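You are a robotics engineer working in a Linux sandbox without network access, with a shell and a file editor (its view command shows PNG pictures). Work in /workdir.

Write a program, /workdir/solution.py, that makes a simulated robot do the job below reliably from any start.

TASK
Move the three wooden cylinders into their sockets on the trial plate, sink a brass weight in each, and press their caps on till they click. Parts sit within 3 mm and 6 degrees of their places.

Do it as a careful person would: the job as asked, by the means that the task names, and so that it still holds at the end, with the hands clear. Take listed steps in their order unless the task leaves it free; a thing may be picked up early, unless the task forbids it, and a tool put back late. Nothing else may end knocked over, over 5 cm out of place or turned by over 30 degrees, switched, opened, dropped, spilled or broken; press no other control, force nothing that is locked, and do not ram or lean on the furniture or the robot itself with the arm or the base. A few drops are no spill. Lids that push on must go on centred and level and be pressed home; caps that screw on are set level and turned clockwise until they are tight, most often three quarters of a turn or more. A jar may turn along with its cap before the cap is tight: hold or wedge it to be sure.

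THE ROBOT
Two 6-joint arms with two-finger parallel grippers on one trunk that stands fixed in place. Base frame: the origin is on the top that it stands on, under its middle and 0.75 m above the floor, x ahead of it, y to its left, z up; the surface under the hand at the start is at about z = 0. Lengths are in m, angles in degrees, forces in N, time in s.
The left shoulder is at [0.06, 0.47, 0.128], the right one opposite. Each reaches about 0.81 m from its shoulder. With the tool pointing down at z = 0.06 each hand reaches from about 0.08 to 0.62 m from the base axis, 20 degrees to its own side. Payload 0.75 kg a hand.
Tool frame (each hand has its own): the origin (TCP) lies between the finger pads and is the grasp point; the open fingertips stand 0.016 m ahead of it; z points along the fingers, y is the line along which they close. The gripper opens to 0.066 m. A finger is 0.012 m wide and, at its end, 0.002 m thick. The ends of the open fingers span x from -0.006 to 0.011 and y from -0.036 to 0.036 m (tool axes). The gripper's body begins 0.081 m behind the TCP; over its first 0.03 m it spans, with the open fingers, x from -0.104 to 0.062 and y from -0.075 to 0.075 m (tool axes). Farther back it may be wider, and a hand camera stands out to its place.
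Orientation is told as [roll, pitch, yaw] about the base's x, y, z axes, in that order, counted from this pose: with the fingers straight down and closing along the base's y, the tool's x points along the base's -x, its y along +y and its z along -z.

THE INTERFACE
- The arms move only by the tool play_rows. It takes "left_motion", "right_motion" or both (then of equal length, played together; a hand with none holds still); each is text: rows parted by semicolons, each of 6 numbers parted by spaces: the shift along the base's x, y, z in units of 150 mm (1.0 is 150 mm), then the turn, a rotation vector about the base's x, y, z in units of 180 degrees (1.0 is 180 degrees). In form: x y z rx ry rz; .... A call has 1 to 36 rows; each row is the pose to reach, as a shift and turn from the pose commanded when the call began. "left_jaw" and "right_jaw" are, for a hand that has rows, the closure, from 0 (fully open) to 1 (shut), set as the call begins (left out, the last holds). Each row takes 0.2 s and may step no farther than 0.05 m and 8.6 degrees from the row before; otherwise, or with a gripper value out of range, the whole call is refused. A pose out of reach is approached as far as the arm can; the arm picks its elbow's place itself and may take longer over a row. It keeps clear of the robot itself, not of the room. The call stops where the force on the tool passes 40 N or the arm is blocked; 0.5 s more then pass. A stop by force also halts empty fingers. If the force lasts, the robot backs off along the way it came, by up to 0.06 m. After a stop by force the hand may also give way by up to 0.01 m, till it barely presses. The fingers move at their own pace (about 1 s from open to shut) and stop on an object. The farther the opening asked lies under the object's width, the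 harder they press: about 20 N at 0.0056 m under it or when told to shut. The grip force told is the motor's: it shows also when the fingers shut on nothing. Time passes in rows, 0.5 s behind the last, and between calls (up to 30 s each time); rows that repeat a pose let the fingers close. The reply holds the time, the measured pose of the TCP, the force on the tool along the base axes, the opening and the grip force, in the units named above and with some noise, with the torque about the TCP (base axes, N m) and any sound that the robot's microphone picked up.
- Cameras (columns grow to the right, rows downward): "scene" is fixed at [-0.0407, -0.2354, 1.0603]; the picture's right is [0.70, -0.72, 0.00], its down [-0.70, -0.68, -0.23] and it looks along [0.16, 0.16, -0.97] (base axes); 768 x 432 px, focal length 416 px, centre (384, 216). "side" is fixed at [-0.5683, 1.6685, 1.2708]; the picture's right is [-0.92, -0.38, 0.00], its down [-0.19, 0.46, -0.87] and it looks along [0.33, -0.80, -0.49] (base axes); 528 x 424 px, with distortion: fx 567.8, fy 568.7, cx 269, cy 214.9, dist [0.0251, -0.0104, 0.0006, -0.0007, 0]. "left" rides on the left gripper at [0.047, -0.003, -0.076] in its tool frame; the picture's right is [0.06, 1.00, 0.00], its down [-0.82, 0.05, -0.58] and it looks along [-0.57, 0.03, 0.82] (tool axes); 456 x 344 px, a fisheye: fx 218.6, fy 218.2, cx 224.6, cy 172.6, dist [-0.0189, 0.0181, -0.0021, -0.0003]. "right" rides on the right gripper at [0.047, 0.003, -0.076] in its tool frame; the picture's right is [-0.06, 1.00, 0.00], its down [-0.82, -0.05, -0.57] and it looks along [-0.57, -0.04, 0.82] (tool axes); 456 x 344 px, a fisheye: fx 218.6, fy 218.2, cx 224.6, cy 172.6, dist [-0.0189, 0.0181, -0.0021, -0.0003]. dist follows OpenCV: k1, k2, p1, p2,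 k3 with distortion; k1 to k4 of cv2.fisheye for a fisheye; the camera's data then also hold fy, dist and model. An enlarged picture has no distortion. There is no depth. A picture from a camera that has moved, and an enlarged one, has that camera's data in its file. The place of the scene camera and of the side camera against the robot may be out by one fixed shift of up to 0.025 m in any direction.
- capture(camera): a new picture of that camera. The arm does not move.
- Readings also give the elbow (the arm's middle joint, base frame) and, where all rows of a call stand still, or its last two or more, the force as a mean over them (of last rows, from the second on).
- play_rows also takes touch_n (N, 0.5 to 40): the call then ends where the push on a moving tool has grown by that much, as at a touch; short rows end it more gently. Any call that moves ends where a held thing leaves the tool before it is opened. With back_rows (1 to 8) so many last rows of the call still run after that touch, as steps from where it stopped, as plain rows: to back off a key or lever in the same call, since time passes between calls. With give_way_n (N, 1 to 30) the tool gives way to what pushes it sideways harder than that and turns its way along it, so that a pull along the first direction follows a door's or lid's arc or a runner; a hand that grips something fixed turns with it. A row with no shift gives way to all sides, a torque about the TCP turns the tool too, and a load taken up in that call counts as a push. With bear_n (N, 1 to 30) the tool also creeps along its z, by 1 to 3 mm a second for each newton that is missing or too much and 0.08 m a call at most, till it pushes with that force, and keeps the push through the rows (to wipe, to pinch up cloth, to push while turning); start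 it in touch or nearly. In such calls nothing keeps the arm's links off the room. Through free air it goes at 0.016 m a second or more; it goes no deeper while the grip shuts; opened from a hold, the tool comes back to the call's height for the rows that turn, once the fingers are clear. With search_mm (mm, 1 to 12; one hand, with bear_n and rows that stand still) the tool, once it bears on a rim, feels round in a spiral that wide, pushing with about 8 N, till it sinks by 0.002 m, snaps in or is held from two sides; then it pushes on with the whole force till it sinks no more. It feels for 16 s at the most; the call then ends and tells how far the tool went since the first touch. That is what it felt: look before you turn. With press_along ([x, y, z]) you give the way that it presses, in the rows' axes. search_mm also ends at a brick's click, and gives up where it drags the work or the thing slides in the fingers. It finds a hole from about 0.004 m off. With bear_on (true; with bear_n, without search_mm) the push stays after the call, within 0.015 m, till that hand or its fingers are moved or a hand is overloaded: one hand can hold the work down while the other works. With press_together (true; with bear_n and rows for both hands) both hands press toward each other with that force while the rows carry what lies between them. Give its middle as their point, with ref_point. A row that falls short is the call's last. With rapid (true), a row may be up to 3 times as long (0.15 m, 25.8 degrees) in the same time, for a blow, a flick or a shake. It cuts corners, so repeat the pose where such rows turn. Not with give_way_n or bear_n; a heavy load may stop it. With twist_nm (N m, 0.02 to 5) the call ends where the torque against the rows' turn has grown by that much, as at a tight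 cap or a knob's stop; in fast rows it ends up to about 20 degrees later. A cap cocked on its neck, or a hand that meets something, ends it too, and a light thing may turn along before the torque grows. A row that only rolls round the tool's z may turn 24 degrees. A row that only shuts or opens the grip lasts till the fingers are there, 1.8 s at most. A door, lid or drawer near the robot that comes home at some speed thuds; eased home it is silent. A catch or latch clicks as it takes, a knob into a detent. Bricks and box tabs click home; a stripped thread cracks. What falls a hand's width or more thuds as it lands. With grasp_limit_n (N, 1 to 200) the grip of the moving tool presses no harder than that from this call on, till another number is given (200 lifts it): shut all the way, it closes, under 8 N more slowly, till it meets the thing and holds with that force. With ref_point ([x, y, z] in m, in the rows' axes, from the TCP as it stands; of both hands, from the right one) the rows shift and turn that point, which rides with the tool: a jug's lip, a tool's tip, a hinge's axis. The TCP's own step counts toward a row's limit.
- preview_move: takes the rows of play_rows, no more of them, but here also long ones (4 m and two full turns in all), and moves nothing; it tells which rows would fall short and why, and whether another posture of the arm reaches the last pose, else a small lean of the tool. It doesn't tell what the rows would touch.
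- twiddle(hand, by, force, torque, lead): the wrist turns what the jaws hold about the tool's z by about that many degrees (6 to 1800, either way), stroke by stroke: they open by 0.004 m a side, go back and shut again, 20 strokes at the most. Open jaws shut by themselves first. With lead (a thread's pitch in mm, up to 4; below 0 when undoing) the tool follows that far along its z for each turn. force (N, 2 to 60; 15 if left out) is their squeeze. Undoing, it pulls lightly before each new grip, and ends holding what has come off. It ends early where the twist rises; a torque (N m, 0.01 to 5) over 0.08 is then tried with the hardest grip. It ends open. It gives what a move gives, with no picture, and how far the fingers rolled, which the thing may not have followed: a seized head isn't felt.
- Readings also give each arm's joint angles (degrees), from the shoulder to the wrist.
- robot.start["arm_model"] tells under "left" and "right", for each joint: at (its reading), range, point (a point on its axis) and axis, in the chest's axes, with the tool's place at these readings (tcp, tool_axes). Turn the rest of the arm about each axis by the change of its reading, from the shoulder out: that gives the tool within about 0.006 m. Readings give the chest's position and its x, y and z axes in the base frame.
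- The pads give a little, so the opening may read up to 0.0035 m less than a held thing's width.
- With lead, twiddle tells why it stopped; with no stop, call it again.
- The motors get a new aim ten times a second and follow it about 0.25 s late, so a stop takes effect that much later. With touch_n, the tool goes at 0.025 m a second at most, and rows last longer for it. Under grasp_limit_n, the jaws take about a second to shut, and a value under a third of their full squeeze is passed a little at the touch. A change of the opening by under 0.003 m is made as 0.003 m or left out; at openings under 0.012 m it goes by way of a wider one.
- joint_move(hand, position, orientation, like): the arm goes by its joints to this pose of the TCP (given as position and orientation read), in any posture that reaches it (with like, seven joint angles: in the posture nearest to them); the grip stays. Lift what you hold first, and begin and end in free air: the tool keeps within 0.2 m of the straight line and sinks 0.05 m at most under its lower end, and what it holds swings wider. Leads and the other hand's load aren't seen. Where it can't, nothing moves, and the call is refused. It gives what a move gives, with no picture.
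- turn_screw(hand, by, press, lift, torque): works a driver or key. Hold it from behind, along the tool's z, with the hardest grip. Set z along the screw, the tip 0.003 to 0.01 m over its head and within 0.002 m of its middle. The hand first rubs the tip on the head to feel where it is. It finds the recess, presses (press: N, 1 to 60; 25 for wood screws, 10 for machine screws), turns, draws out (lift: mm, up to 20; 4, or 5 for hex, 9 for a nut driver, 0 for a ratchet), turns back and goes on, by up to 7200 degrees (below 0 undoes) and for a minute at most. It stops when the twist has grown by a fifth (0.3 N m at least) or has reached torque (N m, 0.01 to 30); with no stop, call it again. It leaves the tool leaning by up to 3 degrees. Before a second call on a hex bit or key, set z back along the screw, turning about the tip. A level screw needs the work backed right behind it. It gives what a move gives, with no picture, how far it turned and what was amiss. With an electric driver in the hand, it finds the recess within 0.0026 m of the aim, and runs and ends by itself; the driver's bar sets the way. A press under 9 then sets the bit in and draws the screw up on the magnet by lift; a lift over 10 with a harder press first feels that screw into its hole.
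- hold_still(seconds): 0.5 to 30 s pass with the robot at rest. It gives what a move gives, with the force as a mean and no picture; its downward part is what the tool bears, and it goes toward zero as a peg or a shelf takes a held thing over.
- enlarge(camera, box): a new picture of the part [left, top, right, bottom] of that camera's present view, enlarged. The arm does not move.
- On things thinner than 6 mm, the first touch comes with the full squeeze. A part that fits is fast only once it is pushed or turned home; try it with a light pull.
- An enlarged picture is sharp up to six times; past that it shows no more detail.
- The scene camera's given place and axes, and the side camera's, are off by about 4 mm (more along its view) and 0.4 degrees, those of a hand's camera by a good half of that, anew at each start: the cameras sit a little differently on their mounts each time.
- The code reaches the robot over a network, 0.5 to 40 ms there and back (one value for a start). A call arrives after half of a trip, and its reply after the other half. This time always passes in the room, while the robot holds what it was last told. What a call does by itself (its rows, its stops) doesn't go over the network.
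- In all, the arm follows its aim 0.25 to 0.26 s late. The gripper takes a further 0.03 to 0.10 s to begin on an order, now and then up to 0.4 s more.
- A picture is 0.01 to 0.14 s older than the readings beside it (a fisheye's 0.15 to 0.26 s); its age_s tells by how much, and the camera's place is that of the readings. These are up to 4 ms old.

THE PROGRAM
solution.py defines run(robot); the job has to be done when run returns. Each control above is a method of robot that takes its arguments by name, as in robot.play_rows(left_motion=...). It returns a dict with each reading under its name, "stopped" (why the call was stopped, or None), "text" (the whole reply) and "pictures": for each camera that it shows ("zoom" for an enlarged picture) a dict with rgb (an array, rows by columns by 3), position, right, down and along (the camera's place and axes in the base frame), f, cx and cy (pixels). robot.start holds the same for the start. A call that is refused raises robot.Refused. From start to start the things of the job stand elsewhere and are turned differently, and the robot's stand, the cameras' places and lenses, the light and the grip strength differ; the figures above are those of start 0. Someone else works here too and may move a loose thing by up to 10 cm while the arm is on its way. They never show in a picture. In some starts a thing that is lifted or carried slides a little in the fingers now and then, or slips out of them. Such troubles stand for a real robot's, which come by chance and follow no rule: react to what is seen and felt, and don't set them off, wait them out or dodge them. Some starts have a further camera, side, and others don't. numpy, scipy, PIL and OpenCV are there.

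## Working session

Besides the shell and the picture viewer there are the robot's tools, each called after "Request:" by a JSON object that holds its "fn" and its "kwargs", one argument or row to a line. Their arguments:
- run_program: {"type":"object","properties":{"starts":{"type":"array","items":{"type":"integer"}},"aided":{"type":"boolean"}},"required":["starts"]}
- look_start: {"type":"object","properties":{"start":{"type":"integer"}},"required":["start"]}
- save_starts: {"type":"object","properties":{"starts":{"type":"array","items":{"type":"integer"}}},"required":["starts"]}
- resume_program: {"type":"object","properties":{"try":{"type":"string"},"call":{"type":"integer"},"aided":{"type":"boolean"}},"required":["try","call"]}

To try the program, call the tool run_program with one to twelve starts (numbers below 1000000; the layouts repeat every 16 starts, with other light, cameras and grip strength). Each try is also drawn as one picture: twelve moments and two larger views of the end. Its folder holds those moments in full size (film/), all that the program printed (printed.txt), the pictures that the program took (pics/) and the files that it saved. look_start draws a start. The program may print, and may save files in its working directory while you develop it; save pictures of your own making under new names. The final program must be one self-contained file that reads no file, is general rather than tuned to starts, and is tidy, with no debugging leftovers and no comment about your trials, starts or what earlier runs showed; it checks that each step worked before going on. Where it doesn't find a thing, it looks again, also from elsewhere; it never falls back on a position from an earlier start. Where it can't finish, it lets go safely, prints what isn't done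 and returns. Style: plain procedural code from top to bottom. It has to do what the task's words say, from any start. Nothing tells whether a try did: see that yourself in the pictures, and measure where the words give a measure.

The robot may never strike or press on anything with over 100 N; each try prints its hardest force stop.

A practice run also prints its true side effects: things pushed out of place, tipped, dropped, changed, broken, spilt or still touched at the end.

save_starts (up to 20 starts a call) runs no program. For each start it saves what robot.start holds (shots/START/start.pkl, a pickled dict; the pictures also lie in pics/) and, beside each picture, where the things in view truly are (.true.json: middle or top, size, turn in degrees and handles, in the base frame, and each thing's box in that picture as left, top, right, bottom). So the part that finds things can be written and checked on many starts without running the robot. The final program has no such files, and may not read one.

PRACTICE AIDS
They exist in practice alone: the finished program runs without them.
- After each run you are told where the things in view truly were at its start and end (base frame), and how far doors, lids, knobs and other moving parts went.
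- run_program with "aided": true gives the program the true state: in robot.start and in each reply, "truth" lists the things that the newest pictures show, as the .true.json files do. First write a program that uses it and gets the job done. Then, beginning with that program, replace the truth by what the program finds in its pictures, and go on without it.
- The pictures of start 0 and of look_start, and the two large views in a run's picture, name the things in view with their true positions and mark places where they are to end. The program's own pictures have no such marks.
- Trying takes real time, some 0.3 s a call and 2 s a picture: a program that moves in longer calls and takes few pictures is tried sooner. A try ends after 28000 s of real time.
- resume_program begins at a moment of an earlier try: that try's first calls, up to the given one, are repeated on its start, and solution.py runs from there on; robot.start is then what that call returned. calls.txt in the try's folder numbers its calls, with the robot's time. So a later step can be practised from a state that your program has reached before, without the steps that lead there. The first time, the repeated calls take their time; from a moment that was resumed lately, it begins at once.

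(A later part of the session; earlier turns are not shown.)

```bash
cd /workdir && cat src/10_head.py src/20_models.py src/30_pictures.py
```

```text
"""Cylinder trial: tubes into their sockets, a weight into each, then the caps.

The scene camera maps the table. The arms are soft and read some degrees off, so
every grasp and every fit is steered by the hand's camera: models of the plate,
the parts and the fingers are fitted to the edges in its pictures.
Lengths are in metres and angles in radians unless a name says otherwise.
"""
import cv2
import numpy as np
from scipy.interpolate import BSpline
from scipy.spatial import ConvexHull
from scipy.spatial.transform import Rotation

MM = 0.001
DEG = np.pi / 180
UP = np.array([0.0, 0.0, 1.0])
HANDS = ("left", "right")

# The parts, each from large to small.
SIZES = ("large", "medium", "small")
RADIUS = {"tube": (0.026, 0.022, 0.018), "weight": (0.0151, 0.0119, 0.0089), "cap": (0.0265, 0.0225, 0.0185)}
HEIGHT = {"tube": (0.18, 0.15, 0.12), "weight": (0.051,) * 3, "cap": (0.032,) * 3}
NECK_STEP, NECK_HEIGHT = 0.003, 0.014
BORE_PLAY, BORE_DEPTH = 0.0008, 0.052
WEIGHT_CHAMFER = 0.001
FOOT_CHAMFER = 0.001

# The plate, with its origin under the middle socket and y toward the red one.
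PLATE_BACK, PLATE_FRONT, PLATE_HALF, PLATE_TOP = -0.055, 0.0497, 0.1498, 0.008
SOCKET_PITCH, SOCKET_PLAY, SOCKET_WALL, SOCKET_TOP, SOCKET_CHAMFER = 0.095, 0.001, 0.0054, 0.0278, 0.0015
SOCKET_COLOURS = ("red", "yellow", "blue")

# A finger's sections in tool axes: x from, x to, y from, y to (beyond half the opening), z.
FINGER_TIP = (-0.00164, 0.00815, 0.0, 0.00217, 0.016)
FINGER_ROOT = (-0.0268, 0.02255, 0.0069, 0.0326, -0.055)


# ---------------------------------------------------------------- geometry

def unit(v):
    return v / np.maximum(np.linalg.norm(v, axis=-1, keepdims=True), 1e-12)


def turn(vector):
    return Rotation.from_rotvec(vector).as_matrix()


def turn_vector(matrix):
    return Rotation.from_matrix(matrix).as_rotvec()


def swing(a, b):
    """The shortest rotation that takes direction a to direction b."""
    axis = np.cross(a, b)
    return turn(unit(axis) * np.arctan2(np.linalg.norm(axis), a @ b))


def about(axis, angle):
    """The rotation about the base's axis "x", "y" or "z", for one angle or an array of them."""
    k, i, j = np.roll([0, 1, 2], -"xyz".index(axis))
    rot = np.zeros((*np.shape(angle), 3, 3))
    rot[..., k, k] = 1
    rot[..., i, i] = rot[..., j, j] = np.cos(angle)
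    rot[..., j, i], rot[..., i, j] = np.sin(angle), -np.sin(angle)
    return rot


def pose(at, rot=np.eye(3)):
    matrix = np.zeros((*np.shape(at)[:-1], 4, 4))
    matrix[..., :3, :3], matrix[..., :3, 3], matrix[..., 3, 3] = rot, at, 1
    return matrix


def raised(frame, height):
    return pose(frame[:3, 3] + np.multiply.outer(height, UP), frame[:3, :3])


def carry(frame, points):
    return points @ frame[:3, :3].T + frame[:3, 3]


def nudge(frame, step):
    """A pose shifted by step[:3] and turned about its own origin by step[3:]."""
    return pose(frame[:3, 3] + step[:3], turn(step[3:]) @ frame[:3, :3])


def gap(frame, goal):
    """The step that nudges frame onto goal."""
    return np.r_[goal[:3, 3] - frame[:3, 3], turn_vector(goal[:3, :3] @ frame[:3, :3].T)]


def ramp(x, zero, one):
    return np.clip((x - zero) / (one - zero), 0, 1)


# ---------------------------------------------------------------- models of the things

# Every face of a model, with the material that it shows.
FACES = {"table": "grey", "wood": "wood", "rim": "wood", "bore": "wood", "brass": "brass", "skirt": "grey",
         "lid": "grey", "plate": "black", "finger": "black", "knuckle": "black",
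         "red": "red", "yellow": "yellow", "blue": "blue"}


def ring(face, inner, outer, low, high, y=0.0):
    return {"face": face, "inner": inner, "outer": outer, "low": low, "high": high, "centre": np.array([0, y, 0])}


def block(face, first, second):
    """The solid between two rectangles, each given as x from, x to, y from, y to, z."""
    corners = np.array([(x, y, z) for x0, x1, y0, y1, z in (first, second)
                        for x, y in ((x0, y0), (x1, y0), (x1, y1), (x0, y1))])
    return {"face": face, "corners": corners, "planes": np.unique(ConvexHull(corners).equations.round(9), axis=0)}


def make_part(kind, size, frame):
    r, h = RADIUS[kind][size], HEIGHT[kind][size]
    if kind == "tube":
        bore, neck, floor = RADIUS["weight"][size] + BORE_PLAY, r - NECK_STEP, h - BORE_DEPTH
        solids = [ring("wood", 0, r - FOOT_CHAMFER, 0, FOOT_CHAMFER),
                  ring("wood", bore, r, FOOT_CHAMFER, h - NECK_HEIGHT),
                  ring("wood", bore, neck, h - NECK_HEIGHT, h - 1e-5), ring("rim", bore, neck, h - 1e-5, h),
                  ring("bore", bore - 1e-5, bore, floor, h), ring("bore", 0, bore, floor - MM, floor)]
    elif kind == "weight":
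        solids = [ring("brass", 0, r, WEIGHT_CHAMFER, h - WEIGHT_CHAMFER), ring("brass", 0, r - WEIGHT_CHAMFER, 0, h)]
    else:
        solids = [ring("skirt", 0, r, 0, h - 1e-5), ring("lid", 0, r, h - 1e-5, h)]
    return {"kind": kind, "size": size, "radius": r, "height": h, "pose": frame, "solids": solids}


def make_plate(frame):
    outline = (PLATE_BACK, PLATE_FRONT, -PLATE_HALF, PLATE_HALF)
    solids = [block("plate", (*outline, 0), (*outline, PLATE_TOP))]
    for size, colour in enumerate(SOCKET_COLOURS):
        inner, y = RADIUS["tube"][size] + SOCKET_PLAY, (1 - size) * SOCKET_PITCH
        lip = SOCKET_TOP - SOCKET_CHAMFER
        solids += [ring(colour, inner, inner + SOCKET_WALL, PLATE_TOP, lip, y),
                   ring(colour, inner + SOCKET_CHAMFER, inner + SOCKET_WALL, lip, SOCKET_TOP, y)]
    return {"kind": "plate", "pose": frame, "solids": solids}


def make_fingers(frame, opening):
    solids = []
    for side in (-1, 1):
        sections = [(x0, x1, side * (opening / 2 + y0), side * (opening / 2 + y1), z) for x0, x1, y0, y1, z in
                    (FINGER_TIP, FINGER_ROOT, (0.0, 0.03, 0.005, 0.036, -0.04), (-0.06, 0.032, 0.005, 0.036, -0.08))]
        solids += [block("finger", *sections[:2]), block("knuckle", *sections[2:])]
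    return {"kind": "fingers", "pose": frame, "solids": solids, "in_hand": True}


def hit(solid, eye, rays):
    """How far each ray runs from the eye until it meets the solid (all in the solid's axes)."""
    with np.errstate(divide="ignore", invalid="ignore"):
        if "planes" in solid:
            slope = solid["planes"][:, :3] @ rays.T
            run = -(solid["planes"] @ np.r_[eye, 1])[:, None] / slope
            enter, leave = np.where(slope < 0, run, -np.inf).max(0), np.where(slope > 0, run, np.inf).min(0)
        else:
            eye = eye - solid["centre"]
            flat = rays[:, 0] ** 2 + rays[:, 1] ** 2
            nearest = -(rays[:, :2] @ eye[:2]) / flat
            miss = eye[:2] @ eye[:2] - nearest ** 2 * flat
            outer, inner = (np.sqrt((solid[key] ** 2 - miss) / flat) for key in ("outer", "inner"))
            low, high = ((solid[key] - eye[2]) / rays[:, 2] for key in ("low", "high"))
            enter = np.maximum(nearest - outer, np.minimum(low, high))
            leave = np.minimum(nearest + outer, np.maximum(low, high))
            enter = np.where(abs(enter - nearest) < inner, nearest + inner, enter)
        return np.where((enter < leave) & (enter > 0), enter, np.inf)


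def cast(things, eye, rays):
    """For each ray, the distance to what it meets first, and that thing's number and face."""
    depth, owner, face = np.full(len(rays), 9.0), np.full(len(rays), -1), np.full(len(rays), "table", "U8")
    for number, thing in enumerate(things):
        rot = thing["pose"][:3, :3]
        local_eye, local_rays = (eye - thing["pose"][:3, 3]) @ rot, rays @ rot
        near = np.arange(len(rays))
        if "radius" in thing:
            middle = UP * thing["height"] / 2 - local_eye
            reach = thing["radius"] ** 2 + thing["height"] ** 2 / 4
            near = near[middle @ middle - (local_rays @ middle) ** 2 < 1.01 * reach]
        for solid in thing["solids"]:
            run = hit(solid, local_eye, local_rays[near])
            first = run < depth[near]
            depth[near[first]], owner[near[first]], face[near[first]] = run[first], number, solid["face"]
    return depth, owner, face


def contour(solid, eye, spacing):
    """Points and tangents along every curve of a solid that may show as an edge."""
    lines, curves = [], []
    if "planes" in solid:
        c = solid["corners"]
        for i in range(4):
            lines += [(c[i], c[(i + 1) % 4]), (c[i + 4], c[(i + 1) % 4 + 4]), (c[i], c[i + 4])]
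    else:
        centre, levels = solid["centre"], {round(solid["low"], 4), round(solid["high"], 4)}
        for radius in {solid["inner"], solid["outer"]} - {0}:
            for z in levels:
                count = int(np.clip(2 * np.pi * radius / spacing / np.linalg.norm(centre + z * UP - eye), 12, 90))
                a = np.arange(count) * 2 * np.pi / count
                curves.append((centre + np.c_[radius * np.cos(a), radius * np.sin(a), np.full(count, z)],
                               np.c_[-np.sin(a), np.cos(a), np.zeros(count)]))
        x, y = (eye - centre)[:2]
        if np.hypot(x, y) > solid["outer"]:
            for a in np.arctan2(y, x) + np.array([-1, 1]) * np.arccos(solid["outer"] / np.hypot(x, y)):
                foot = centre + solid["outer"] * np.array([np.cos(a), np.sin(a), 0])
                lines.append((foot + solid["low"] * UP, foot + solid["high"] * UP))
    for a, b in lines:
        count = int(min(np.linalg.norm(unit(a - eye) - unit(b - eye)) / spacing, 40))
        share = (np.arange(count)[:, None] + 0.5) / max(count, 1)
        curves.append((a + share * (b - a), np.tile(unit(b - a), (count, 1))))
    return curves


def expected_edges(things, wanted, eye, spacing):
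    """The visible edges of the wanted things, as points with normals that lead off the face."""
    points, tangents, owner, face = [], [], [], []
    for number in wanted:
        frame = things[number]["pose"]
        for solid in things[number]["solids"]:
            if solid["face"] not in ("bore", "knuckle"):
                for p, t in contour(solid, (eye - frame[:3, 3]) @ frame[:3, :3], spacing):
                    points.append(carry(frame, p))
                    tangents.append(t @ frame[:3, :3].T)
                    owner += [number] * len(p)
                    face += [solid["face"]] * len(p)
    points, owner, face = np.vstack(points), np.array(owner), np.array(face)
    normals = unit(np.cross(np.vstack(tangents), points - eye))
    rays = unit(np.vstack([points - 1e-4 * normals, points + 1e-4 * normals]) - eye)
    depth, met, met_face = (a.reshape(2, -1) for a in cast(things, eye, rays))
    on = (met == owner) & (met_face == face)
    beyond = np.where(on[0], met_face[1], met_face[0])
    keep = (on[0] != on[1]) & (np.where(on[0], depth[1], depth[0]) > np.linalg.norm(points - eye, axis=1) - MM)
    keep &= ~(np.isin(beyond, ("rim", "lid", "knuckle")) & (met[0] == met[1]))
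    keep &= ~(np.isin(face, ("plate", "finger")) & (beyond != "table"))
    return {"point": points[keep], "normal": np.where(on[0, :, None], normals, -normals)[keep],
            "owner": owner[keep], "face": face[keep], "beyond": beyond[keep]}


# ---------------------------------------------------------------- pictures

def camera_pose(picture):
    axes = np.array([picture["right"], picture["down"], picture["along"]]).T
    return pose(picture["position"], Rotation.from_matrix(axes).as_matrix())


def grey_of(picture):
    """The colour that the grey table and walls have in a whole picture."""
    rgb = picture["rgb"][::3, ::3].reshape(-1, 3).astype(float)
    rgb = rgb[(rgb.max(1) > 0.5 * np.percentile(rgb.max(1), 80)) & (np.ptp(rgb, axis=1) < 0.45 * rgb.max(1))]
    tint = np.median(rgb / rgb.mean(1, keepdims=True), axis=0)
    return tint * np.median(rgb.mean(1))


def make_view(picture, grey):
    """A picture with its colours scaled so that the table is about (1, 1, 1)."""
    image = cv2.GaussianBlur((picture["rgb"] / grey).astype(np.float32), (0, 0), 0.7)
    return {"image": image, "grey": grey, "focal": np.array([picture["f"], picture.get("fy", picture["f"])]),
            "centre": np.array([picture["cx"], picture["cy"]]) - 0.5,
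            "fisheye": picture["dist"] if picture.get("model") == "fisheye" else None}


def take_view(robot, name):
    picture = robot.capture(camera=name)["pictures"][name]
    return dict(make_view(picture, grey_of(picture)), name=name)


def take_zoom(robot, view, camera, points):
    """An enlarged view of the place where these points show."""
    size = np.array(view["image"].shape[1::-1])
    uv = np.clip(pixels(view, camera, points)[0], 0, size)
    half = np.maximum(np.ptp(uv, axis=0) / 2, size / 12)
    middle = np.clip((uv.min(0) + uv.max(0)) / 2, half, size - half)
    box = [int(round(value)) for value in (*(middle - half), *(middle + half))]
    return make_view(robot.enlarge(camera=view["name"], box=box)["pictures"]["zoom"], view["grey"])


def pixels(view, camera, points):
    """Where points show in a view, and whether they lie within it."""
    local = (points - camera[:3, 3]) @ camera[:3, :3]
    off = np.maximum(np.hypot(local[..., 0], local[..., 1]), 1e-9)
    angle = np.arctan2(off, local[..., 2])
    if view["fisheye"] is None:
        scale = 1 / np.maximum(local[..., 2], 1e-4)
    else:
        scale = angle * np.polyval([*view["fisheye"][::-1], 1], angle ** 2) / off
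    uv = local[..., :2] * scale[..., None] * view["focal"] + view["centre"]
    rows, columns = view["image"].shape[:2]
    inside = (uv[..., 0] > 1) & (uv[..., 0] < columns - 2) & (uv[..., 1] > 1) & (uv[..., 1] < rows - 2)
    return uv, inside & (angle < 60 * DEG)


def colours(view, camera, points):
    uv, inside = pixels(view, camera, points)
    flat = np.resize(uv.astype(np.float32), (inside.size // 1000 + 1, 1000, 2))
    rgb = cv2.remap(view["image"], flat, None, cv2.INTER_LINEAR, borderMode=cv2.BORDER_REPLICATE)
    return rgb.reshape(-1, 3)[:inside.size].reshape(*inside.shape, 3), inside


def tone(rgb):
    """Brightness, red over green, and green over blue."""
    total = rgb[..., 0] + rgb[..., 1] + rgb[..., 2] + 0.06
    return total / 3, (rgb[..., 0] - rgb[..., 1]) / total, (rgb[..., 1] - rgb[..., 2]) / total


def likeness(material, rgb):
    """How well colours suit a material, from 0 to 1."""
    light, red, gold = tone(rgb)
    if material == "black":
        return ramp(light, 0.65, 0.45) * ramp(np.hypot(red, gold) * light, 0.07, 0.04)
    if material == "grey":
        return ramp(light, 0.4, 0.6) * ramp(np.hypot(red, gold), 0.08, 0.045)
    if material == "red":
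        return ramp(red, 0.15, 0.25) * ramp(gold, 0.15, 0.08) * ramp(light, 0.12, 0.22)
    if material == "blue":
        return ramp(gold, -0.07, -0.13) * ramp(light, 0.1, 0.2)
    warm = ramp(red, 0.3, 0.22) * ramp(light, 0.12, 0.25)
    if material == "yellow":
        return warm * ramp(gold, 0.18, 0.27)
    if material == "brass":
        return warm * ramp(gold - 0.7 * red, 0.075, 0.115)
    if material == "pale brass":
        return warm * ramp(gold - 0.7 * red, 0.03, 0.06)
    return warm * ramp(gold, 0.035, 0.07) * ramp(red, 0.01, 0.035) * ramp(gold - 0.7 * red, 0.14, 0.1)


def edge_quality(face, beyond, inner, outer):
    """How well the colours on both sides suit an edge from a face to what lies beyond, from 0 to 1."""
    material = "pale brass" if face == "brass" and FACES[beyond] == "grey" else FACES[face]
    (light, red, gold), (light_out, red_out, gold_out) = tone(inner), tone(outer)
    step, hue = np.log(light / light_out), np.hypot(red - red_out, gold - gold_out)
    if material == "black":
        change = ramp(-step, 0.3, 0.7)
    elif face == "lid":
        change = np.maximum(ramp(step, 0.02, 0.12), ramp(hue, 0.04, 0.08))
    elif face == "skirt":
        change = np.maximum(ramp(abs(step), 0.04, 0.2), ramp(hue, 0.04, 0.08))
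    elif material == FACES[beyond]:
        change = ramp(step, 0.1, 0.35) if beyond == "bore" else ramp(step, 0.04, 0.2)
    else:
        change = np.maximum(ramp(hue, 0.03, 0.07), ramp(step, 0.6, 1.0))
    return likeness(material, inner) * change


def edge_qualities(edges, inner, outer):
    quality = np.zeros(inner.shape[:-1])
    for face, beyond in set(zip(edges["face"], edges["beyond"])):
        rows = (edges["face"] == face) & (edges["beyond"] == beyond)
        quality[rows] = edge_quality(face, beyond, inner[rows], outer[rows])
    return quality


def some(edges, rows):
    return {key: value[rows] for key, value in edges.items()}


def find_edges(views, camera, edges, reach):
    """Look across each expected edge, up to the angle reach, in the sharpest view that shows it.

    Gives the angle by which it lies off, how good it is (-1: not in view) and the angle of a pixel there.
    """
    count = len(edges["point"])
    offset, quality, grain = np.zeros(count), np.full(count, -1.0), np.ones(count)
    rays = unit(edges["point"] - camera[:3, 3])
    for view in sorted(views, key=lambda v: -v["focal"][0]):
        step = max(0.8 / view["focal"][0], reach / 14)
        half = max(int(np.ceil(reach / step)), 2)
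        across = np.arange(-half - 4, half + 5) * step
        rows = np.nonzero((quality < 0) & pixels(view, camera, edges["point"])[1])[0]
        line = camera[:3, 3] + rays[rows, None] + across[:, None] * edges["normal"][rows, None]
        rgb, inside = colours(view, camera, line)
        rows, rgb = rows[inside.all(1)], rgb[inside.all(1)]
        slope = np.linalg.norm(rgb[:, 4:-2] - rgb[:, 2:-4], axis=2)
        before, here, after = slope[:, :-2], slope[:, 1:-1], slope[:, 2:]
        inner, outer = (rgb[:, 1:-7] + rgb[:, 2:-6]) / 2, (rgb[:, 6:-2] + rgb[:, 7:-1]) / 2
        good = edge_qualities(some(edges, rows), inner, outer) * (here >= before) * (here > after)
        merit = good * here / (here + 0.1) * np.exp(-(across[4:-4] / (half * step)) ** 2)
        best = np.arange(len(rows)), merit.argmax(1)
        fine = (after - before)[best] / np.maximum(2 * (2 * here - before - after)[best], 1e-6)
        offset[rows] = across[4:-4][best[1]] + step * np.clip(fine, -0.5, 0.5)
        quality[rows], grain[rows] = good[best], 1 / view["focal"][0]
    return offset, quality, grain


def fit(views, camera, things, freedom, reaches, spacing=0.016):
    """Fit the camera and the things to the edges in views that were taken from one place.

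    freedom maps "camera" or a thing's number to the covariance of its pose; what it does not name stays,
    and things in the hand move with the camera. The things get their new poses, the share of their
    edges that were found ("support") and the number in view ("shown").
    Gives the camera's pose and covariance.
    """
    camera = {"pose": camera}
    bodies = [camera if key == "camera" else things[key] for key in freedom]
    stiffness = np.zeros((6 * len(bodies),) * 2)
    for k, covariance in enumerate(freedom.values()):
        stiffness[6 * k:6 * k + 6, 6 * k:6 * k + 6] = np.linalg.inv(covariance)
    in_hand = np.array([thing.get("in_hand", False) for thing in things])
    wanted = [n for n, thing in enumerate(things) if n in freedom or ("camera" in freedom and not in_hand[n])]
    moved = np.zeros(len(stiffness))
    for reach in reaches:
        eye = camera["pose"][:3, 3]
        edges = expected_edges(things, wanted, eye, spacing)
        offset, quality, grain = find_edges(views, camera["pose"], edges, reach)
        distance = np.linalg.norm(edges["point"] - eye, axis=1)
        noise = np.hypot(0.6 * grain, 0.15 * MM / distance)
        columns = []
        for key, body in zip(freedom, bodies):
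            share = -1.0 * ~in_hand[edges["owner"]] if key == "camera" else edges["owner"] == key
            lever = np.cross(edges["point"] - body["pose"][:3, 3], edges["normal"])
            columns.append(np.c_[edges["normal"], lever] * (share / distance)[:, None])
        slope, step = np.hstack(columns), np.zeros(len(moved))
        for width in np.geomspace(reach, reach / 8, 8):
            rest = offset - slope @ step
            weight = ramp(quality, 0.2, 0.8) / noise ** 2 / (1 + (rest / np.maximum(width, 2 * noise)) ** 2) ** 2
            normal = slope.T @ (slope * weight[:, None]) + stiffness
            step = np.linalg.solve(normal, slope.T @ (weight * offset) - stiffness @ moved)
        moved += step
        before = camera["pose"]
        for k, body in enumerate(bodies):
            body["pose"] = nudge(body["pose"], step[6 * k:6 * k + 6])
        for number in np.nonzero(in_hand)[0]:
            things[number]["pose"] = camera["pose"] @ np.linalg.inv(before) @ things[number]["pose"]
    found = (quality > 0.3) & (abs(offset - slope @ step) < 2.5 * noise)
    for number in wanted:
        shown = (edges["owner"] == number) & (quality >= 0)
        firm = shown & ((edges["face"] != "skirt") | found)
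        things[number].update(shown=int(shown.sum()), support=found[firm].sum() / max(firm.sum(), 1))
    covariance = np.linalg.inv(normal)
    for k, body in enumerate(bodies):
        body["covariance"] = covariance[6 * k:6 * k + 6, 6 * k:6 * k + 6]
    return camera["pose"], camera.get("covariance")


def spread(sideways, upward, lean, spin):
    """The covariance of a pose, from standard deviations in mm and degrees."""
    return np.diag(np.array([sideways * MM, sideways * MM, upward * MM, lean * DEG, lean * DEG, spin * DEG]) ** 2)


def aim(view, camera, things, wanted, reach):
    """Turn a camera, by up to the angle reach each way, until the wanted things lie on their colours."""
    eye = camera[:3, 3]
    edges = expected_edges(things, wanted, eye, 0.03)
    edges = some(edges, pixels(view, camera, edges["point"])[1] & (edges["beyond"] != "bore"))
    if len(edges["point"]) == 0:
        return camera
    edges = some(edges, slice(None, None, len(edges["point"]) // 150 + 1))
    rays, margin = unit(edges["point"] - eye), 0.6 * DEG
    middle = unit(rays.mean(0))
    side = unit(np.cross(middle, camera[:3, 1]))
    grid = np.arange(-round(reach / margin / 1.4), round(reach / margin / 1.4) + 1) * margin * 1.4
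    rolls = np.arange(-int(reach / DEG / 2.5), int(reach / DEG / 2.5) + 1) * 2.5 * DEG
    trials = np.stack(np.meshgrid(grid, grid, rolls), -1).reshape(-1, 3) @ [side, np.cross(middle, side), middle]
    inner, outer = (colours(view, camera, eye + (turn(trials) @ (rays + s * edges["normal"]).T).transpose(2, 0, 1))[0]
                    for s in (-margin, margin))
    merit = edge_qualities(edges, inner, outer).mean(0) - 0.04 * (np.linalg.norm(trials, axis=1) / reach) ** 2
    return nudge(camera, np.r_[0, 0, 0, -trials[merit.argmax()]])
```

```bash
cd /workdir && cat src/40_finding.py src/50_arms.py
```

```text
# ---------------------------------------------------------------- finding things in a picture

LEAFLET_HALF, LEAFLET_HEIGHT, LEAFLET_RUN, LEAFLET_DEPTH = 0.21, 0.265, 0.134, 0.2
ON_TABLE = spread(6, 0.05, 0.02, 1)


def table_grid(centre, half_x, half_y, step):
    x, y = np.meshgrid(np.arange(-half_x, half_x + step, step), np.arange(-half_y, half_y + step, step))
    return np.stack([x + centre[0], y + centre[1], np.zeros_like(x)], -1)


def circle(count):
    a = np.arange(count) * 2 * np.pi / count
    return np.c_[np.cos(a), np.sin(a), np.zeros(count)]


def peaks(places, merit, apart, least, most):
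    """The numbers of the best places that lie apart from each other."""
    found, merit = [], merit.copy()
    while len(found) < most and len(merit) and merit.max() > least:
        found.append(merit.argmax())
        merit[np.linalg.norm(places - places[found[-1]], axis=1) < apart] = -1
    return found


def spot_plate(view, camera):
    """The plate, roughly, from the row of its three coloured rings; None if they do not show."""
    grid = table_grid((0.3, 0), 0.35, 0.5, 0.003).reshape(-1, 3) + SOCKET_TOP * UP

    def ring_merit(size, centres):
        radius = RADIUS["tube"][size] + SOCKET_PLAY + SOCKET_WALL / 2
        on, off = (likeness(SOCKET_COLOURS[size], colours(view, camera, centres[:, None] + r * circle(12))[0]).mean(1)
                   for r in (radius, radius + 0.015))
        return on - off

    rings = []
    for size in (0, 2):
        merit = ring_merit(size, grid)
        rings.append([(grid[n], merit[n]) for n in peaks(grid, merit, 0.03, 0.15, 6)])
    best, plate = 0.9, None
    for red, red_merit in rings[0]:
        for blue, blue_merit in rings[1]:
            middle, row = (red + blue) / 2, red - blue
            merit = red_merit + blue_merit + ring_merit(1, middle[None])[0]
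            if abs(np.linalg.norm(row) - 2 * SOCKET_PITCH) < 0.025 and merit > best:
                best, plate = merit, make_plate(pose(middle * [1, 1, 0], about("z", np.arctan2(-row[0], row[1]))))
    return plate


def spot_leaflet(view, camera):
    """The pose of the middle of the leaflet's front edge, from the border of its bright sheet, or None."""
    share = np.linspace(0.06, 0.94, 9)[:, None]
    slope, side = np.array([LEAFLET_RUN, 0, LEAFLET_HEIGHT]), np.array([0, 1, 0])
    border = np.vstack([(2 * share - 1) * LEAFLET_HALF * side, 0.7 * share[::2] * slope + LEAFLET_HALF * side,
                        0.7 * share[::2] * slope - LEAFLET_HALF * side])
    outward = np.repeat([-unit(slope), side, -side], [9, 5, 5], axis=0)
    paper = dict(view, image=cv2.morphologyEx(view["image"], cv2.MORPH_CLOSE, np.ones((3, 3))))
    best, at, yaw = 0, np.array([0.5, 0, 0]), 0.0
    for half, step, margin, yaws in ((0.3, 0.012, 0.016, np.arange(-18, 19, 3)), (0.02, 0.004, 0.008, range(-3, 4))):
        grid, best = table_grid(at, half, half, step).reshape(-1, 3), 0
        for trial in yaw + np.array(yaws) * DEG:
            (inner, seen), (outer, _) = (colours(paper, camera, grid[:, None] + (border + s * outward) @ about("z", trial).T)
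                                         for s in (-margin, margin))
            light = tone(inner)[0]
            merit = (seen * ramp(light, 1.0, 1.2) * ramp(light / tone(outer)[0], 1.08, 1.3)
                     * likeness("grey", inner) * ramp(tone(outer)[0], 0.3, 0.6)).mean(1)
            if merit.max() > best:
                best, at, yaw = merit.max(), grid[merit.argmax()], trial
    return pose(at, about("z", yaw)) if best > 0.3 else None


def standing_merit(view, camera, kind, size, places):
    """How well the outline of a part that stood at each of these places would suit the view."""
    radius, height, eye = RADIUS[kind][size], HEIGHT[kind][size], camera[:3, 3]
    face = {"tube": "wood", "weight": "brass", "cap": "lid"}[kind]
    rgb, seen = colours(view, camera, places + UP * height * (1 if kind == "cap" else 0.6))
    rows = np.nonzero(seen & (likeness(FACES[face], rgb) > 0.1))[0]
    away = unit((places[rows] - eye) * [1, 1, 0])[:, None]
    forth, left = np.vstack([circle(14)[:, :2], [(0, 1), (0, -1)] * 3]).T
    level = np.r_[forth[:14] > 0, 0.2, 0.2, 0.5, 0.5, 0.8, 0.8]
    if kind == "cap":
        forth, left, level = forth[:14], left[:14], np.ones(14)
    outward = forth[:, None] * away + left[:, None] * np.cross(UP, away)
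    pixel = np.linalg.norm(places[rows] - eye, axis=1)[:, None, None] / view["focal"][0]
    margin = np.maximum(0.004 if kind == "tube" else 0.0025, 1.4 * pixel)
    axis = places[rows, None] + level[:, None] * height * UP
    (inner, _), (outer, seen) = (colours(view, camera, axis + (radius + s * margin) * outward) for s in (-1, 1))
    merit = np.zeros(len(places))
    merit[rows] = np.where(seen, edge_quality(face, "table", inner, outer), 0.3).mean(1)
    return merit


def fit_standing(views, camera, others, kind, size, centre, reach):
    """The best fit of a part that stands on the table within reach of centre, or None."""
    places = table_grid(centre, reach, reach, 0.002 if reach < 0.1 else 0.003).reshape(-1, 3)
    for other in others:
        if "radius" in other and not other.get("in_hand"):
            places = places[np.linalg.norm(places - other["pose"][:3, 3], axis=1) > other["radius"]]
    merit, best = standing_merit(views[0], camera, kind, size, places), None
    for n in peaks(places, merit, 0.015, 0.35, 3):
        part = make_part(kind, size, pose(places[n]))
        distance = np.linalg.norm(places[n] + UP * part["height"] / 2 - camera[:3, 3])
        fit(views, camera, [part, *others], {0: ON_TABLE}, np.array([5, 3, 1.5]) * MM / distance, 0.003 / distance)
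        if part["shown"] >= 12 and (best is None or part["support"] > best["support"]):
            best = part
    return best


# ---------------------------------------------------------------- the arms

SHOULDER = {"left": np.array([0.06, 0.47, 0.128]), "right": np.array([0.06, -0.47, 0.128])}
UPPER_ARM, FOREARM, HAND_LENGTH, LONGEST_REACH = 0.30585, 0.3, 0.1997, 0.578
JOINT_RANGE = np.array([[-150, -85, 0, -100, 15, -160], [150, 77, 158, 100, 121, 160]]) * DEG
TOOL_DOWN = np.diag([-1.0, 1.0, -1.0])
FULL_OPENING = 0.066
FRICTION_LAG = np.array([0.2, 0.6, 0.4, 0.15, 0.12, 0.2]) * DEG
JOINT_STIFFNESS = np.array([130, 130, 200, 100, 100, 30])
MOST_ROWS = 36

# The longest shift and turn in one row.
BRISK, CALM, GENTLE = (0.035, 7 * DEG), (0.014, 3 * DEG), (0.005, 1 * DEG)


def forward(hand, joints):
    """The tool's pose for these joint angles."""
    q = np.moveaxis(joints, -1, 0)
    forearm = about("z", q[0]) @ about("y", q[1] + q[2])
    rot = forearm @ about("z", q[3]) @ about("y", q[4]) @ about("z", q[5])
    return pose(elbow_place(hand, joints) + FOREARM * forearm[..., 2] + HAND_LENGTH * rot[..., 2], rot)


def elbow_place(hand, joints):
    return SHOULDER[hand] + UPPER_ARM * (about("z", joints[..., 0]) @ about("y", joints[..., 1]))[..., 2]


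def wrist_place(tool):
    return tool[..., :3, 3] - HAND_LENGTH * tool[..., :3, 2]


def inverse(hand, tool):
    """The joint angles, elbow up, for this pose of the tool."""
    x, y, z = np.moveaxis(wrist_place(tool) - SHOULDER[hand], -1, 0)
    elbow = np.arccos(np.clip((x * x + y * y + z * z - UPPER_ARM ** 2 - FOREARM ** 2) / (2 * UPPER_ARM * FOREARM), -1, 1))
    shoulder = np.arctan2(np.hypot(x, y), z) - np.arctan2(FOREARM * np.sin(elbow), UPPER_ARM + FOREARM * np.cos(elbow))
    waist = np.arctan2(y, x)
    m = about("y", -shoulder - elbow) @ about("z", -waist) @ tool[..., :3, :3]
    return np.stack([waist, shoulder, elbow, np.arctan2(m[..., 1, 2], m[..., 0, 2]),
                     np.arccos(np.clip(m[..., 2, 2], -1, 1)), np.arctan2(m[..., 2, 1], -m[..., 2, 0])], -1)


def read_tool(hand, reply):
    rot = Rotation.from_euler("xyz", reply[hand + "_orientation"], degrees=True).as_matrix()
    return pose(reply[hand + "_position"], rot @ TOOL_DOWN)


def make_arm(robot, hand):
    """An arm's state.

    joints are the angles as read; the true ones lie off by offsets, known with the covariance doubt.
    The command leads the joints by sag, and by FRICTION_LAG in the sense in which they last ran.
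    mount is the camera's pose in tool axes, and grip that of the held part.
    """
    tool = read_tool(hand, robot.start)
    return {"robot": robot, "hand": hand, "command": tool, "joints": inverse(hand, tool),
            "opening": robot.start[hand + "_opening"], "sag": np.zeros(6), "sense": np.zeros(6),
            "offsets": np.zeros(6), "doubt": np.diag(np.array([1, 1, 1, 2.5, 2.5, 3.5]) * DEG) ** 2,
            "mount": np.linalg.inv(tool) @ camera_pose(robot.start["pictures"][hand]), "held": None, "grip": None}


def true_tool(arm):
    return forward(arm["hand"], arm["joints"] + arm["offsets"])


def lead(arm):
    """How far the command of each joint is ahead of it, beyond the sag."""
    return inverse(arm["hand"], arm["command"]) - arm["joints"] - arm["sag"]


def joint_slopes(arm, local):
    """How a pose that is fixed in tool axes changes with each joint."""
    frames = forward(arm["hand"], arm["joints"] + arm["offsets"] + 1e-5 * np.eye(7, 6)) @ local
    return np.array([gap(frames[6], frame) for frame in frames[:6]]).T / 1e-5


def play(arm, commands, opening=None, **options):
    """Play one call of commanded poses and take in its readings."""
    hand = arm["hand"]
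    rows = [gap(arm["command"], command) / np.repeat([0.15, np.pi], 3) for command in commands]
    options[hand + "_motion"] = "; ".join(" ".join(f"{value:.6f}" for value in row) for row in rows)
    if opening is not None:
        options[hand + "_jaw"] = float(np.clip(1 - opening / FULL_OPENING, 0, 1))
    reply = arm["robot"].play_rows(**options)
    tool = read_tool(hand, reply)
    joints = inverse(hand, tool)
    drift = 0.01 * np.linalg.norm(joints - arm["joints"]) + 0.03 * DEG
    arm.update(command=tool if reply["stopped"] else commands[-1], joints=joints, opening=reply[hand + "_opening"],
               doubt=arm["doubt"] + np.eye(6) * drift ** 2)
    return reply


def set_opening(arm, opening):
    """Move the fingers and wait until they have come to rest."""
    play(arm, [arm["command"]] * 2, opening)
    for _ in range(4):
        before = arm["opening"]
        play(arm, [arm["command"]])
        if abs(arm["opening"] - before) < 0.4 * MM:
            break


def follow(arm, path, pace, in_touch=False):
    """Run through a path of true joint angles, with the command leading by what sag and friction take."""
    hand = arm["hand"]
    path = np.vstack([arm["joints"], path - arm["offsets"]])
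    tools = forward(hand, path)
    lengths = np.cumsum([0] + [max(np.linalg.norm(gap(a, b).reshape(2, 3), axis=1) / pace)
                               for a, b in zip(tools, tools[1:])])
    count = int(lengths[-1]) + 3
    strides = np.minimum(np.minimum(np.arange(count), np.arange(count)[::-1]) + 1, 3)
    stations = np.cumsum(np.r_[0, strides]) / strides.sum() * lengths[-1]
    path = np.array([np.interp(stations, lengths, angles) for angles in path.T]).T
    commands = []
    for before, joints in zip(path, path[1:]):
        arm["sense"] = np.clip(arm["sense"] + (joints - before) / (0.05 * DEG), -1, 1)
        goal = forward(hand, joints + arm["sag"] + arm["sense"] * FRICTION_LAG)
        last = commands[-1] if commands else arm["command"]
        step = gap(last, goal)
        pieces = int(max(np.linalg.norm(step.reshape(2, 3), axis=1) / (0.048, 8.4 * DEG))) + 1
        commands += [nudge(last, step * (k + 1) / pieces) for k in range(pieces)]
    for first in range(0, len(commands), MOST_ROWS):
        reply = play(arm, commands[first:first + MOST_ROWS])
        if reply["stopped"]:
            return reply
    if not in_touch:
        arm["sag"] += 0.7 * (lead(arm) - arm["sense"] * FRICTION_LAG)
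    return reply


def straight_path(hand, start, goal):
    return inverse(hand, np.array([nudge(start, gap(start, goal) * share) for share in np.linspace(0, 1, 9)[1:]]))


def move(arm, goal, pace, in_touch=False):
    """Take the tool along a straight line to a true pose."""
    return follow(arm, straight_path(arm["hand"], true_tool(arm), goal), pace, in_touch)


def settle(arm, goal, near):
    """Move to a true pose, and again while the tool has come to rest farther off than near."""
    for attempt in range(4):
        off = gap(true_tool(arm), goal)
        if np.linalg.norm(off[:3]) < near and np.linalg.norm(off[3:5]) < 1 * DEG:
            break
        move(arm, goal, GENTLE if attempt else CALM)


def step_joints(arm, change, rows=1):
    """Change the command of single joints, so that the others stay stuck where they are."""
    joints = inverse(arm["hand"], arm["command"])
    return play(arm, forward(arm["hand"], np.linspace(joints, joints + change, rows + 1)[1:]))


def wrist_change(arm, local, place):
    """The turn of the wrist that brings a point, given in tool axes, over a place; and how far off it is."""
    off = (place - carry(true_tool(arm), local))[:2]
    change = np.linalg.solve(joint_slopes(arm, pose(local))[:2, 3:5], off)
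    return np.r_[0, 0, 0, np.clip(change, -1.5 * DEG, 1.5 * DEG), 0], np.linalg.norm(off)


def trim(arm, local, place, near):
    """Bring a point, given in tool axes, over a place with the wrist alone, whose joints stick the least."""
    ease = -0.7 * arm["sense"] * FRICTION_LAG * [1, 1, 1, 0, 0, 0]
    for _ in range(10):
        change, off = wrist_change(arm, local, place)
        if off < near and not ease.any():
            break
        step_joints(arm, 0.8 * change + ease)
        ease, arm["sense"] = np.zeros(6), np.zeros(6)


def lower(arm, depth):
    """Sink by depth with the shoulder alone; False if the tool comes to rest on something before that."""
    goal = true_tool(arm)[2, 3] - depth
    lever = -joint_slopes(arm, np.eye(4))[2, 1]
    shoulder = np.eye(6)[1]
    step_joints(arm, shoulder * (0.8 * FRICTION_LAG[1] - lead(arm)[1] + 0.6 * depth / lever), 4)
    while true_tool(arm)[2, 3] > goal:
        if lead(arm)[1] > FRICTION_LAG[1] + 0.8 * DEG or step_joints(arm, shoulder * 0.002 / lever, 2)["stopped"]:
            return False
    arm["sense"][1] = 1
    return True
```

```bash
cd /workdir && cat src/60_planning.py src/65_choosing.py
```

```text
# ---------------------------------------------------------------- keeping clear of things
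# A stance places the tool from its shoulder: bearing, distance, height, twist from the bearing, forward tilt.

# Balls that cover the gripper, in tool axes: x, y, z, radius, and the share of the opening that adds to y.
HAND_BALLS = np.array(
    [(x, y, -88, 20, 0) for x in (-10, 10) for y in (-62, -21, 21, 62)]
    + [(-104, 0, -118, 35, 0), (-60, 0, -122, 24, 0), (49, 0, -88, 18, 0), (0, 0, -128, 42, 0), (0, 0, -165, 42, 0)]
    + [(x, side * y, z, radius, side * 500) for side in (-1, 1)
       for x, y, z, radius in ((3, 2, 11, 6), (2, 4, -3, 10), (1, 9, -24, 17), (0, 16, -54, 26))]) * MM
AMPLE = 0.03
WALL_FROM_PLATE, LEFT_BOUND = 0.645, 0.72
ELBOW_CRANK = np.array([0, -11.2, 0, 0, 0, 0]) * DEG
MAST = [((0, 0, 0), (0, 0, 0.04), 0.052), ((0, 0, 0), (0, 0, 0.11), 0.042), ((0, 0, 0.07), (-0.22, 0, 0.68), 0.035)]


def stance_tool(hand, stance):
    bearing, distance, height, twist, tilt = np.moveaxis(stance, -1, 0)
    x, y, _ = SHOULDER[hand]
    return pose(np.stack([x + distance * np.cos(bearing), y + distance * np.sin(bearing), height], -1),
                about("z", bearing + twist) @ about("y", -tilt) @ TOOL_DOWN)


def tool_stance(hand, tool):
    x, y, _ = tool[:3, 3] - SHOULDER[hand]
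    bearing = np.arctan2(y, x)
    rot = about("z", -bearing) @ tool[:3, :3] @ TOOL_DOWN
    return np.array([bearing, np.hypot(x, y), tool[2, 3], np.arctan2(-rot[0, 1], rot[1, 1]),
                     np.arctan2(rot[2, 0], rot[2, 2])])


def arm_balls(hand, tools, opening, load=()):
    """The centres and radii of balls that cover an arm and its load at each of the tool's poses."""
    local = np.vstack([HAND_BALLS, *load])
    points = local[:, :3] + np.outer(local[:, 4] * opening, (0, 1, 0))
    joints = inverse(hand, tools)
    elbow, crank = elbow_place(hand, joints)[:, None], elbow_place(hand, joints + ELBOW_CRANK)[:, None]
    centres = [points @ tools[:, :3, :3].transpose(0, 2, 1) + tools[:, None, :3, 3],
               elbow + np.linspace(0, 1, 6)[:, None] * (wrist_place(tools)[:, None] - elbow),
               crank + np.array([[0], [0.25], [0.5], [0.75]]) * (SHOULDER[hand] - crank)]
    return np.concatenate(centres, 1), np.r_[local[:, 3], np.array([55, 50, 40, 40, 45, 45, 52, 40, 40, 50]) * MM], joints


def load_balls(part, grip):
    """Balls, in tool axes, that cover a held part."""
    radius, height = part["radius"], part["height"]
    levels = np.linspace(0.45 * radius, height - 0.45 * radius, int(height / radius / 1.2) + 1)
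    return [(*carry(grip, level * UP), 1.1 * radius, 0) for level in levels]


def make_obstacles(job, hand, parts):
    """What an arm has to keep off: posts (foot, head, radius), the planes round the leaflet, and a floor."""
    other = HANDS[hand == "left"]
    posts = [*MAST, (SHOULDER[hand] * [1, 1, 0], SHOULDER[hand] * [1, 1, 0.2], 0.11),
             (SHOULDER[other] * [1, 1, 0], SHOULDER[other] + 0.5 * UP, 0.11),
             (SHOULDER[other] + (0.2, 0, 0.17), SHOULDER[other] + (0.2, 0, 0.5), 0.13)]
    for size in range(3):
        foot = socket_place(job["plate"], size) * [1, 1, 0]
        posts.append((foot, foot + SOCKET_TOP * UP, RADIUS["tube"][size] + SOCKET_PLAY + SOCKET_WALL))
    posts += [(part["pose"][:3, 3], carry(part["pose"], part["height"] * UP), part["radius"]) for part in parts]
    feet, heads, radii = (np.array(column, float) for column in zip(*posts))
    corners = [(x, y, z) for y in (-LEAFLET_HALF, LEAFLET_HALF) for x, z in
               ((0, 0), (LEAFLET_RUN, LEAFLET_HEIGHT), (LEAFLET_DEPTH, LEAFLET_HEIGHT), (LEAFLET_DEPTH, 0))]
    planes = np.unique(ConvexHull(carry(job["leaflet"], np.array(corners))).equations.round(6), axis=0)
    return {"middle": (feet + heads) / 2, "axis": unit(heads - feet), "half": np.linalg.norm(heads - feet, axis=1) / 2,
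            "radius": radii, "planes": planes, "floor": 0.0, "wall": job["plate"]["pose"][1, 3] - WALL_FROM_PLATE}


def socket_place(plate, size):
    return carry(plate["pose"], np.array([0, (1 - size) * SOCKET_PITCH, PLATE_TOP]))


def distance_to(obstacles, points):
    """How far points lie from the nearest post or the leaflet."""
    flat = points.reshape(-1, 3).astype(np.float32)
    middle, axis, half, radius = (obstacles[key].astype(np.float32) for key in ("middle", "axis", "half", "radius"))
    along = axis @ flat.T - (axis * middle).sum(1)[:, None]
    square = (flat ** 2).sum(1) - 2 * middle @ flat.T + (middle ** 2).sum(1)[:, None]
    side, end = np.sqrt(np.maximum(square - along ** 2, 0)) - radius[:, None], abs(along) - half[:, None]
    posts = np.sqrt(np.maximum(side, 0) ** 2 + np.maximum(end, 0) ** 2) + np.minimum(np.maximum(side, end), 0)
    leaflet = (obstacles["planes"][:, :3] @ flat.T + obstacles["planes"][:, 3:]).max(0)
    return np.minimum(posts.min(0), leaflet).reshape(points.shape[:-1])


def clearance(hand, tools, opening, load, obstacles):
    """The room that the arm has at each of the tool's poses; below zero if it touches or cannot reach."""
    centres, radii, joints = arm_balls(hand, tools, opening, load)
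    sides = np.minimum(centres[..., 1] - obstacles["wall"], LEFT_BOUND - centres[..., 1] + (centres[..., 2] > 0.3))
    room = np.minimum(distance_to(obstacles, centres), sides)
    count = len(HAND_BALLS) + len(load)
    own = np.linalg.norm((centres[:, :count] - SHOULDER[hand])[..., :2], axis=-1) - 0.07
    floor = centres[:, :count, 2] - obstacles["floor"] + np.where(radii[:count] < 0.011, AMPLE, 0.005)
    room[:, :count] = np.minimum(room[:, :count], np.minimum(own, floor))
    slack = np.minimum(0.2 * np.minimum(joints - JOINT_RANGE[0], JOINT_RANGE[1] - joints).min(1),
                       LONGEST_REACH - np.linalg.norm(wrist_place(tools) - SHOULDER[hand], axis=1))
    return np.minimum((room - radii).min(1), 3 * slack)


def plan_path(hand, start, goal, opening, load, obstacles):
    """A smooth way between two poses of the tool, as poses, and by how much it falls short of a safe room."""
    ends = np.array([tool_stance(hand, start), tool_stance(hand, goal)])
    scale = np.array([0.35, 1, 1, 0.08, 0.15])
    knots, line = np.r_[0, 0, 0, 1, 2, 3, 3, 3] / 3, ends[0] + np.array([[0], [1], [3], [5], [6]]) / 6 * np.diff(ends, axis=0)
    end_room = clearance(hand, stance_tool(hand, ends), opening, load, obstacles)

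    def judge(points, count):
        stances = BSpline(knots, np.eye(5), 2)(np.linspace(0, 1, count)) @ points
        tools = stance_tool(hand, stances)
        room = clearance(hand, tools.reshape(-1, 4, 4), opening, load, obstacles).reshape(-1, count)
        from_ends = np.linalg.norm((stances[:, :, None] - ends) * scale, axis=-1)
        lack = np.maximum(np.minimum((end_room + 0.3 * from_ends).min(2), 1.5 * AMPLE) - room, 0)
        length = np.sqrt(((np.diff(stances, axis=1) * scale) ** 2).sum((1, 2)) * count)
        return length + 20 * lack.max(1) + 30 * lack.mean(1), tools, room.min(1)

    chance = np.random.default_rng(0)
    best, best_cost = line, np.inf
    for lift in (0.03, 0.12, 0.06):
        mean = line + np.outer((0, 1, 1, 1, 0), (0, 0, lift, 0, 0))
        width = np.outer((0, 1, 1, 1, 0), 0.05 / scale)
        for _ in range(7):
            trials = mean + width * chance.standard_normal((100, 5, 5))
            trials[0], trials[1] = mean, best
            costs = judge(trials, 28)[0]
            if costs.min() < best_cost:
                best, best_cost = trials[costs.argmin()], costs.min()
            chosen = trials[np.argsort(costs)[:12]]
            mean, width = chosen.mean(0), 0.3 * width + 0.7 * chosen.std(0)
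        _, tools, room = judge(best[None], 80)
        if room[0] > min(AMPLE, *end_room) - 3 * MM:
            break
    return tools[0], room[0]


# ---------------------------------------------------------------- choosing how to carry a part

PAD = np.array([0.003, 0.0, 0.007])
GRASP_DEPTH = {"tube": 0.028, "weight": 0.010, "cap": 0.014}
SINK = {"tube": SOCKET_TOP - PLATE_TOP, "weight": 0.029, "cap": NECK_HEIGHT}
LIFT = {"tube": 0.06, "weight": 0.05, "cap": 0.05}
TILTS = np.arange(0, 41, 5) * DEG
STEEPEST_TILT = {"tube": (20, 25, 30), "weight": (30, 30, 30), "cap": (30, 30, 30)}
RELAY_COST = 0.012
TWISTS = np.arange(-150, 151, 10) * DEG


def grip_of(part, tilt):
    """A standing part's pose in the axes of a tool that holds it with this tilt."""
    rot = (about("y", -tilt) @ TOOL_DOWN).T
    return pose(PAD - rot[:, 2] * (part["height"] - GRASP_DEPTH[part["kind"]]), rot)


def wide_opening(part):
    return min(2 * part["radius"] + 0.022, FULL_OPENING)


def holding_tools(hand, place, grip, twists):
    """The tool's poses that hold a part upright with its foot at place."""
    x, y, _ = place - SHOULDER[hand]
    tool = np.linalg.inv(grip)
    yaws = np.arctan2(y, x) + twists - np.arctan2(-tool[0, 1], tool[1, 1])
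    return pose(np.tile(place, (len(twists), 1)), about("z", yaws)) @ tool


def best_hold(hand, part, place, grip, obstacles, twists=TWISTS):
    """The merit and the twist of the roomiest way to take or leave a part at a place."""
    tools = holding_tools(hand, place, grip, twists)
    column = np.repeat(tools[None], 3, 0)
    column[..., 2, 3] += np.array([[0], [0.5], [1]]) * LIFT[part["kind"]]
    room = clearance(hand, column.reshape(-1, 4, 4), wide_opening(part), (), obstacles).reshape(3, -1).min(0)
    merit = np.minimum(room, AMPLE) - 0.001 * abs(twists)
    return merit.max(), twists[merit.argmax()]


def holding_tool(hand, place, grip, twist):
    return holding_tools(hand, place, grip, np.array([twist]))[0]


def find_part(job, kind, size):
    return next((part for part in job["parts"] if (part["kind"], part["size"]) == (kind, size)), None)


def host_of(job, part):
    """The thing that takes the part."""
    return job["plate"] if part["kind"] == "tube" else find_part(job, "tube", part["size"])


def seat_place(part, host):
    """Where the part's foot is when it is let go in or on its host."""
    if part["kind"] == "tube":
        return socket_place(host, part["size"])
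    return carry(host["pose"], (host["height"] - SINK[part["kind"]]) * UP)


def bystanders(job, part, seated):
    """The parts that the hand has to keep off while it holds this one on the table or at its seat."""
    return [other for other in job["parts"]
            if other is not part and not (seated and other.get("placed") and other["size"] == part["size"])]


def hold_merits(job, hand, part, place, seated):
    """For each tilt, the merit of holding the part at a place."""
    obstacles = make_obstacles(job, hand, bystanders(job, part, seated))
    tilts = TILTS[TILTS <= STEEPEST_TILT[part["kind"]][part["size"]] * DEG + 1e-6]
    return np.array([best_hold(hand, part, place, grip_of(part, tilt), obstacles)[0] - 0.012 * abs(tilt - 10 * DEG)
                     for tilt in tilts])


def choose_way(job, part):
    """The hand and tilt to carry a part with, and a free spot to leave it at if its seat is out of good reach."""
    taking = {hand: hold_merits(job, hand, part, part["pose"][:3, 3], False) for hand in HANDS}
    seating = {hand: hold_merits(job, hand, part, seat_place(part, host_of(job, part)), True) for hand in HANDS}
    ways = [(merit, hand, tilt, None) for hand in HANDS for tilt, merit in zip(TILTS, np.minimum(taking[hand], seating[hand]))]
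    if max(way[0] for way in ways) < AMPLE - RELAY_COST:
        for spot, penalty in free_spots(job, part):
            there = {hand: hold_merits(job, hand, part, spot, False) for hand in HANDS}
            onward = max(np.minimum(there[hand], seating[hand]).max() for hand in HANDS)
            ways += [(0.8 * min(merit, onward) + 0.1 * (merit + onward) - RELAY_COST - penalty, hand, tilt, spot)
                     for hand in HANDS for tilt, merit in zip(TILTS, np.minimum(taking[hand], there[hand]))]
    merit, hand, tilt, spot = max(ways, key=lambda way: way[0])
    return merit, hand, tilt, spot


def free_spots(job, part):
    """Bare spots of the table round the plate, each with a penalty for lying close to things or out of the way."""
    plate = job["plate"]["pose"]
    spots = table_grid((0.26, 0), 0.18, 0.3, 0.01).reshape(-1, 3)
    obstacles = make_obstacles(job, "left", bystanders(job, part, False))
    off_plate = (abs((spots - plate[:3, 3]) @ plate[:3, :2]) - (-PLATE_BACK, PLATE_HALF)).max(1)
    room = np.minimum(distance_to(obstacles, spots + 0.01 * UP), off_plate + 0.01) - part["radius"]
    merit = np.minimum(room, 0.06) - 0.05 * abs(spots[:, 1])
    return [(spots[n], 0.03 * (0.06 - merit[n])) for n in peaks(spots, np.where(room > 0.025, merit, -1), 0.05, 0, 30)]
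```

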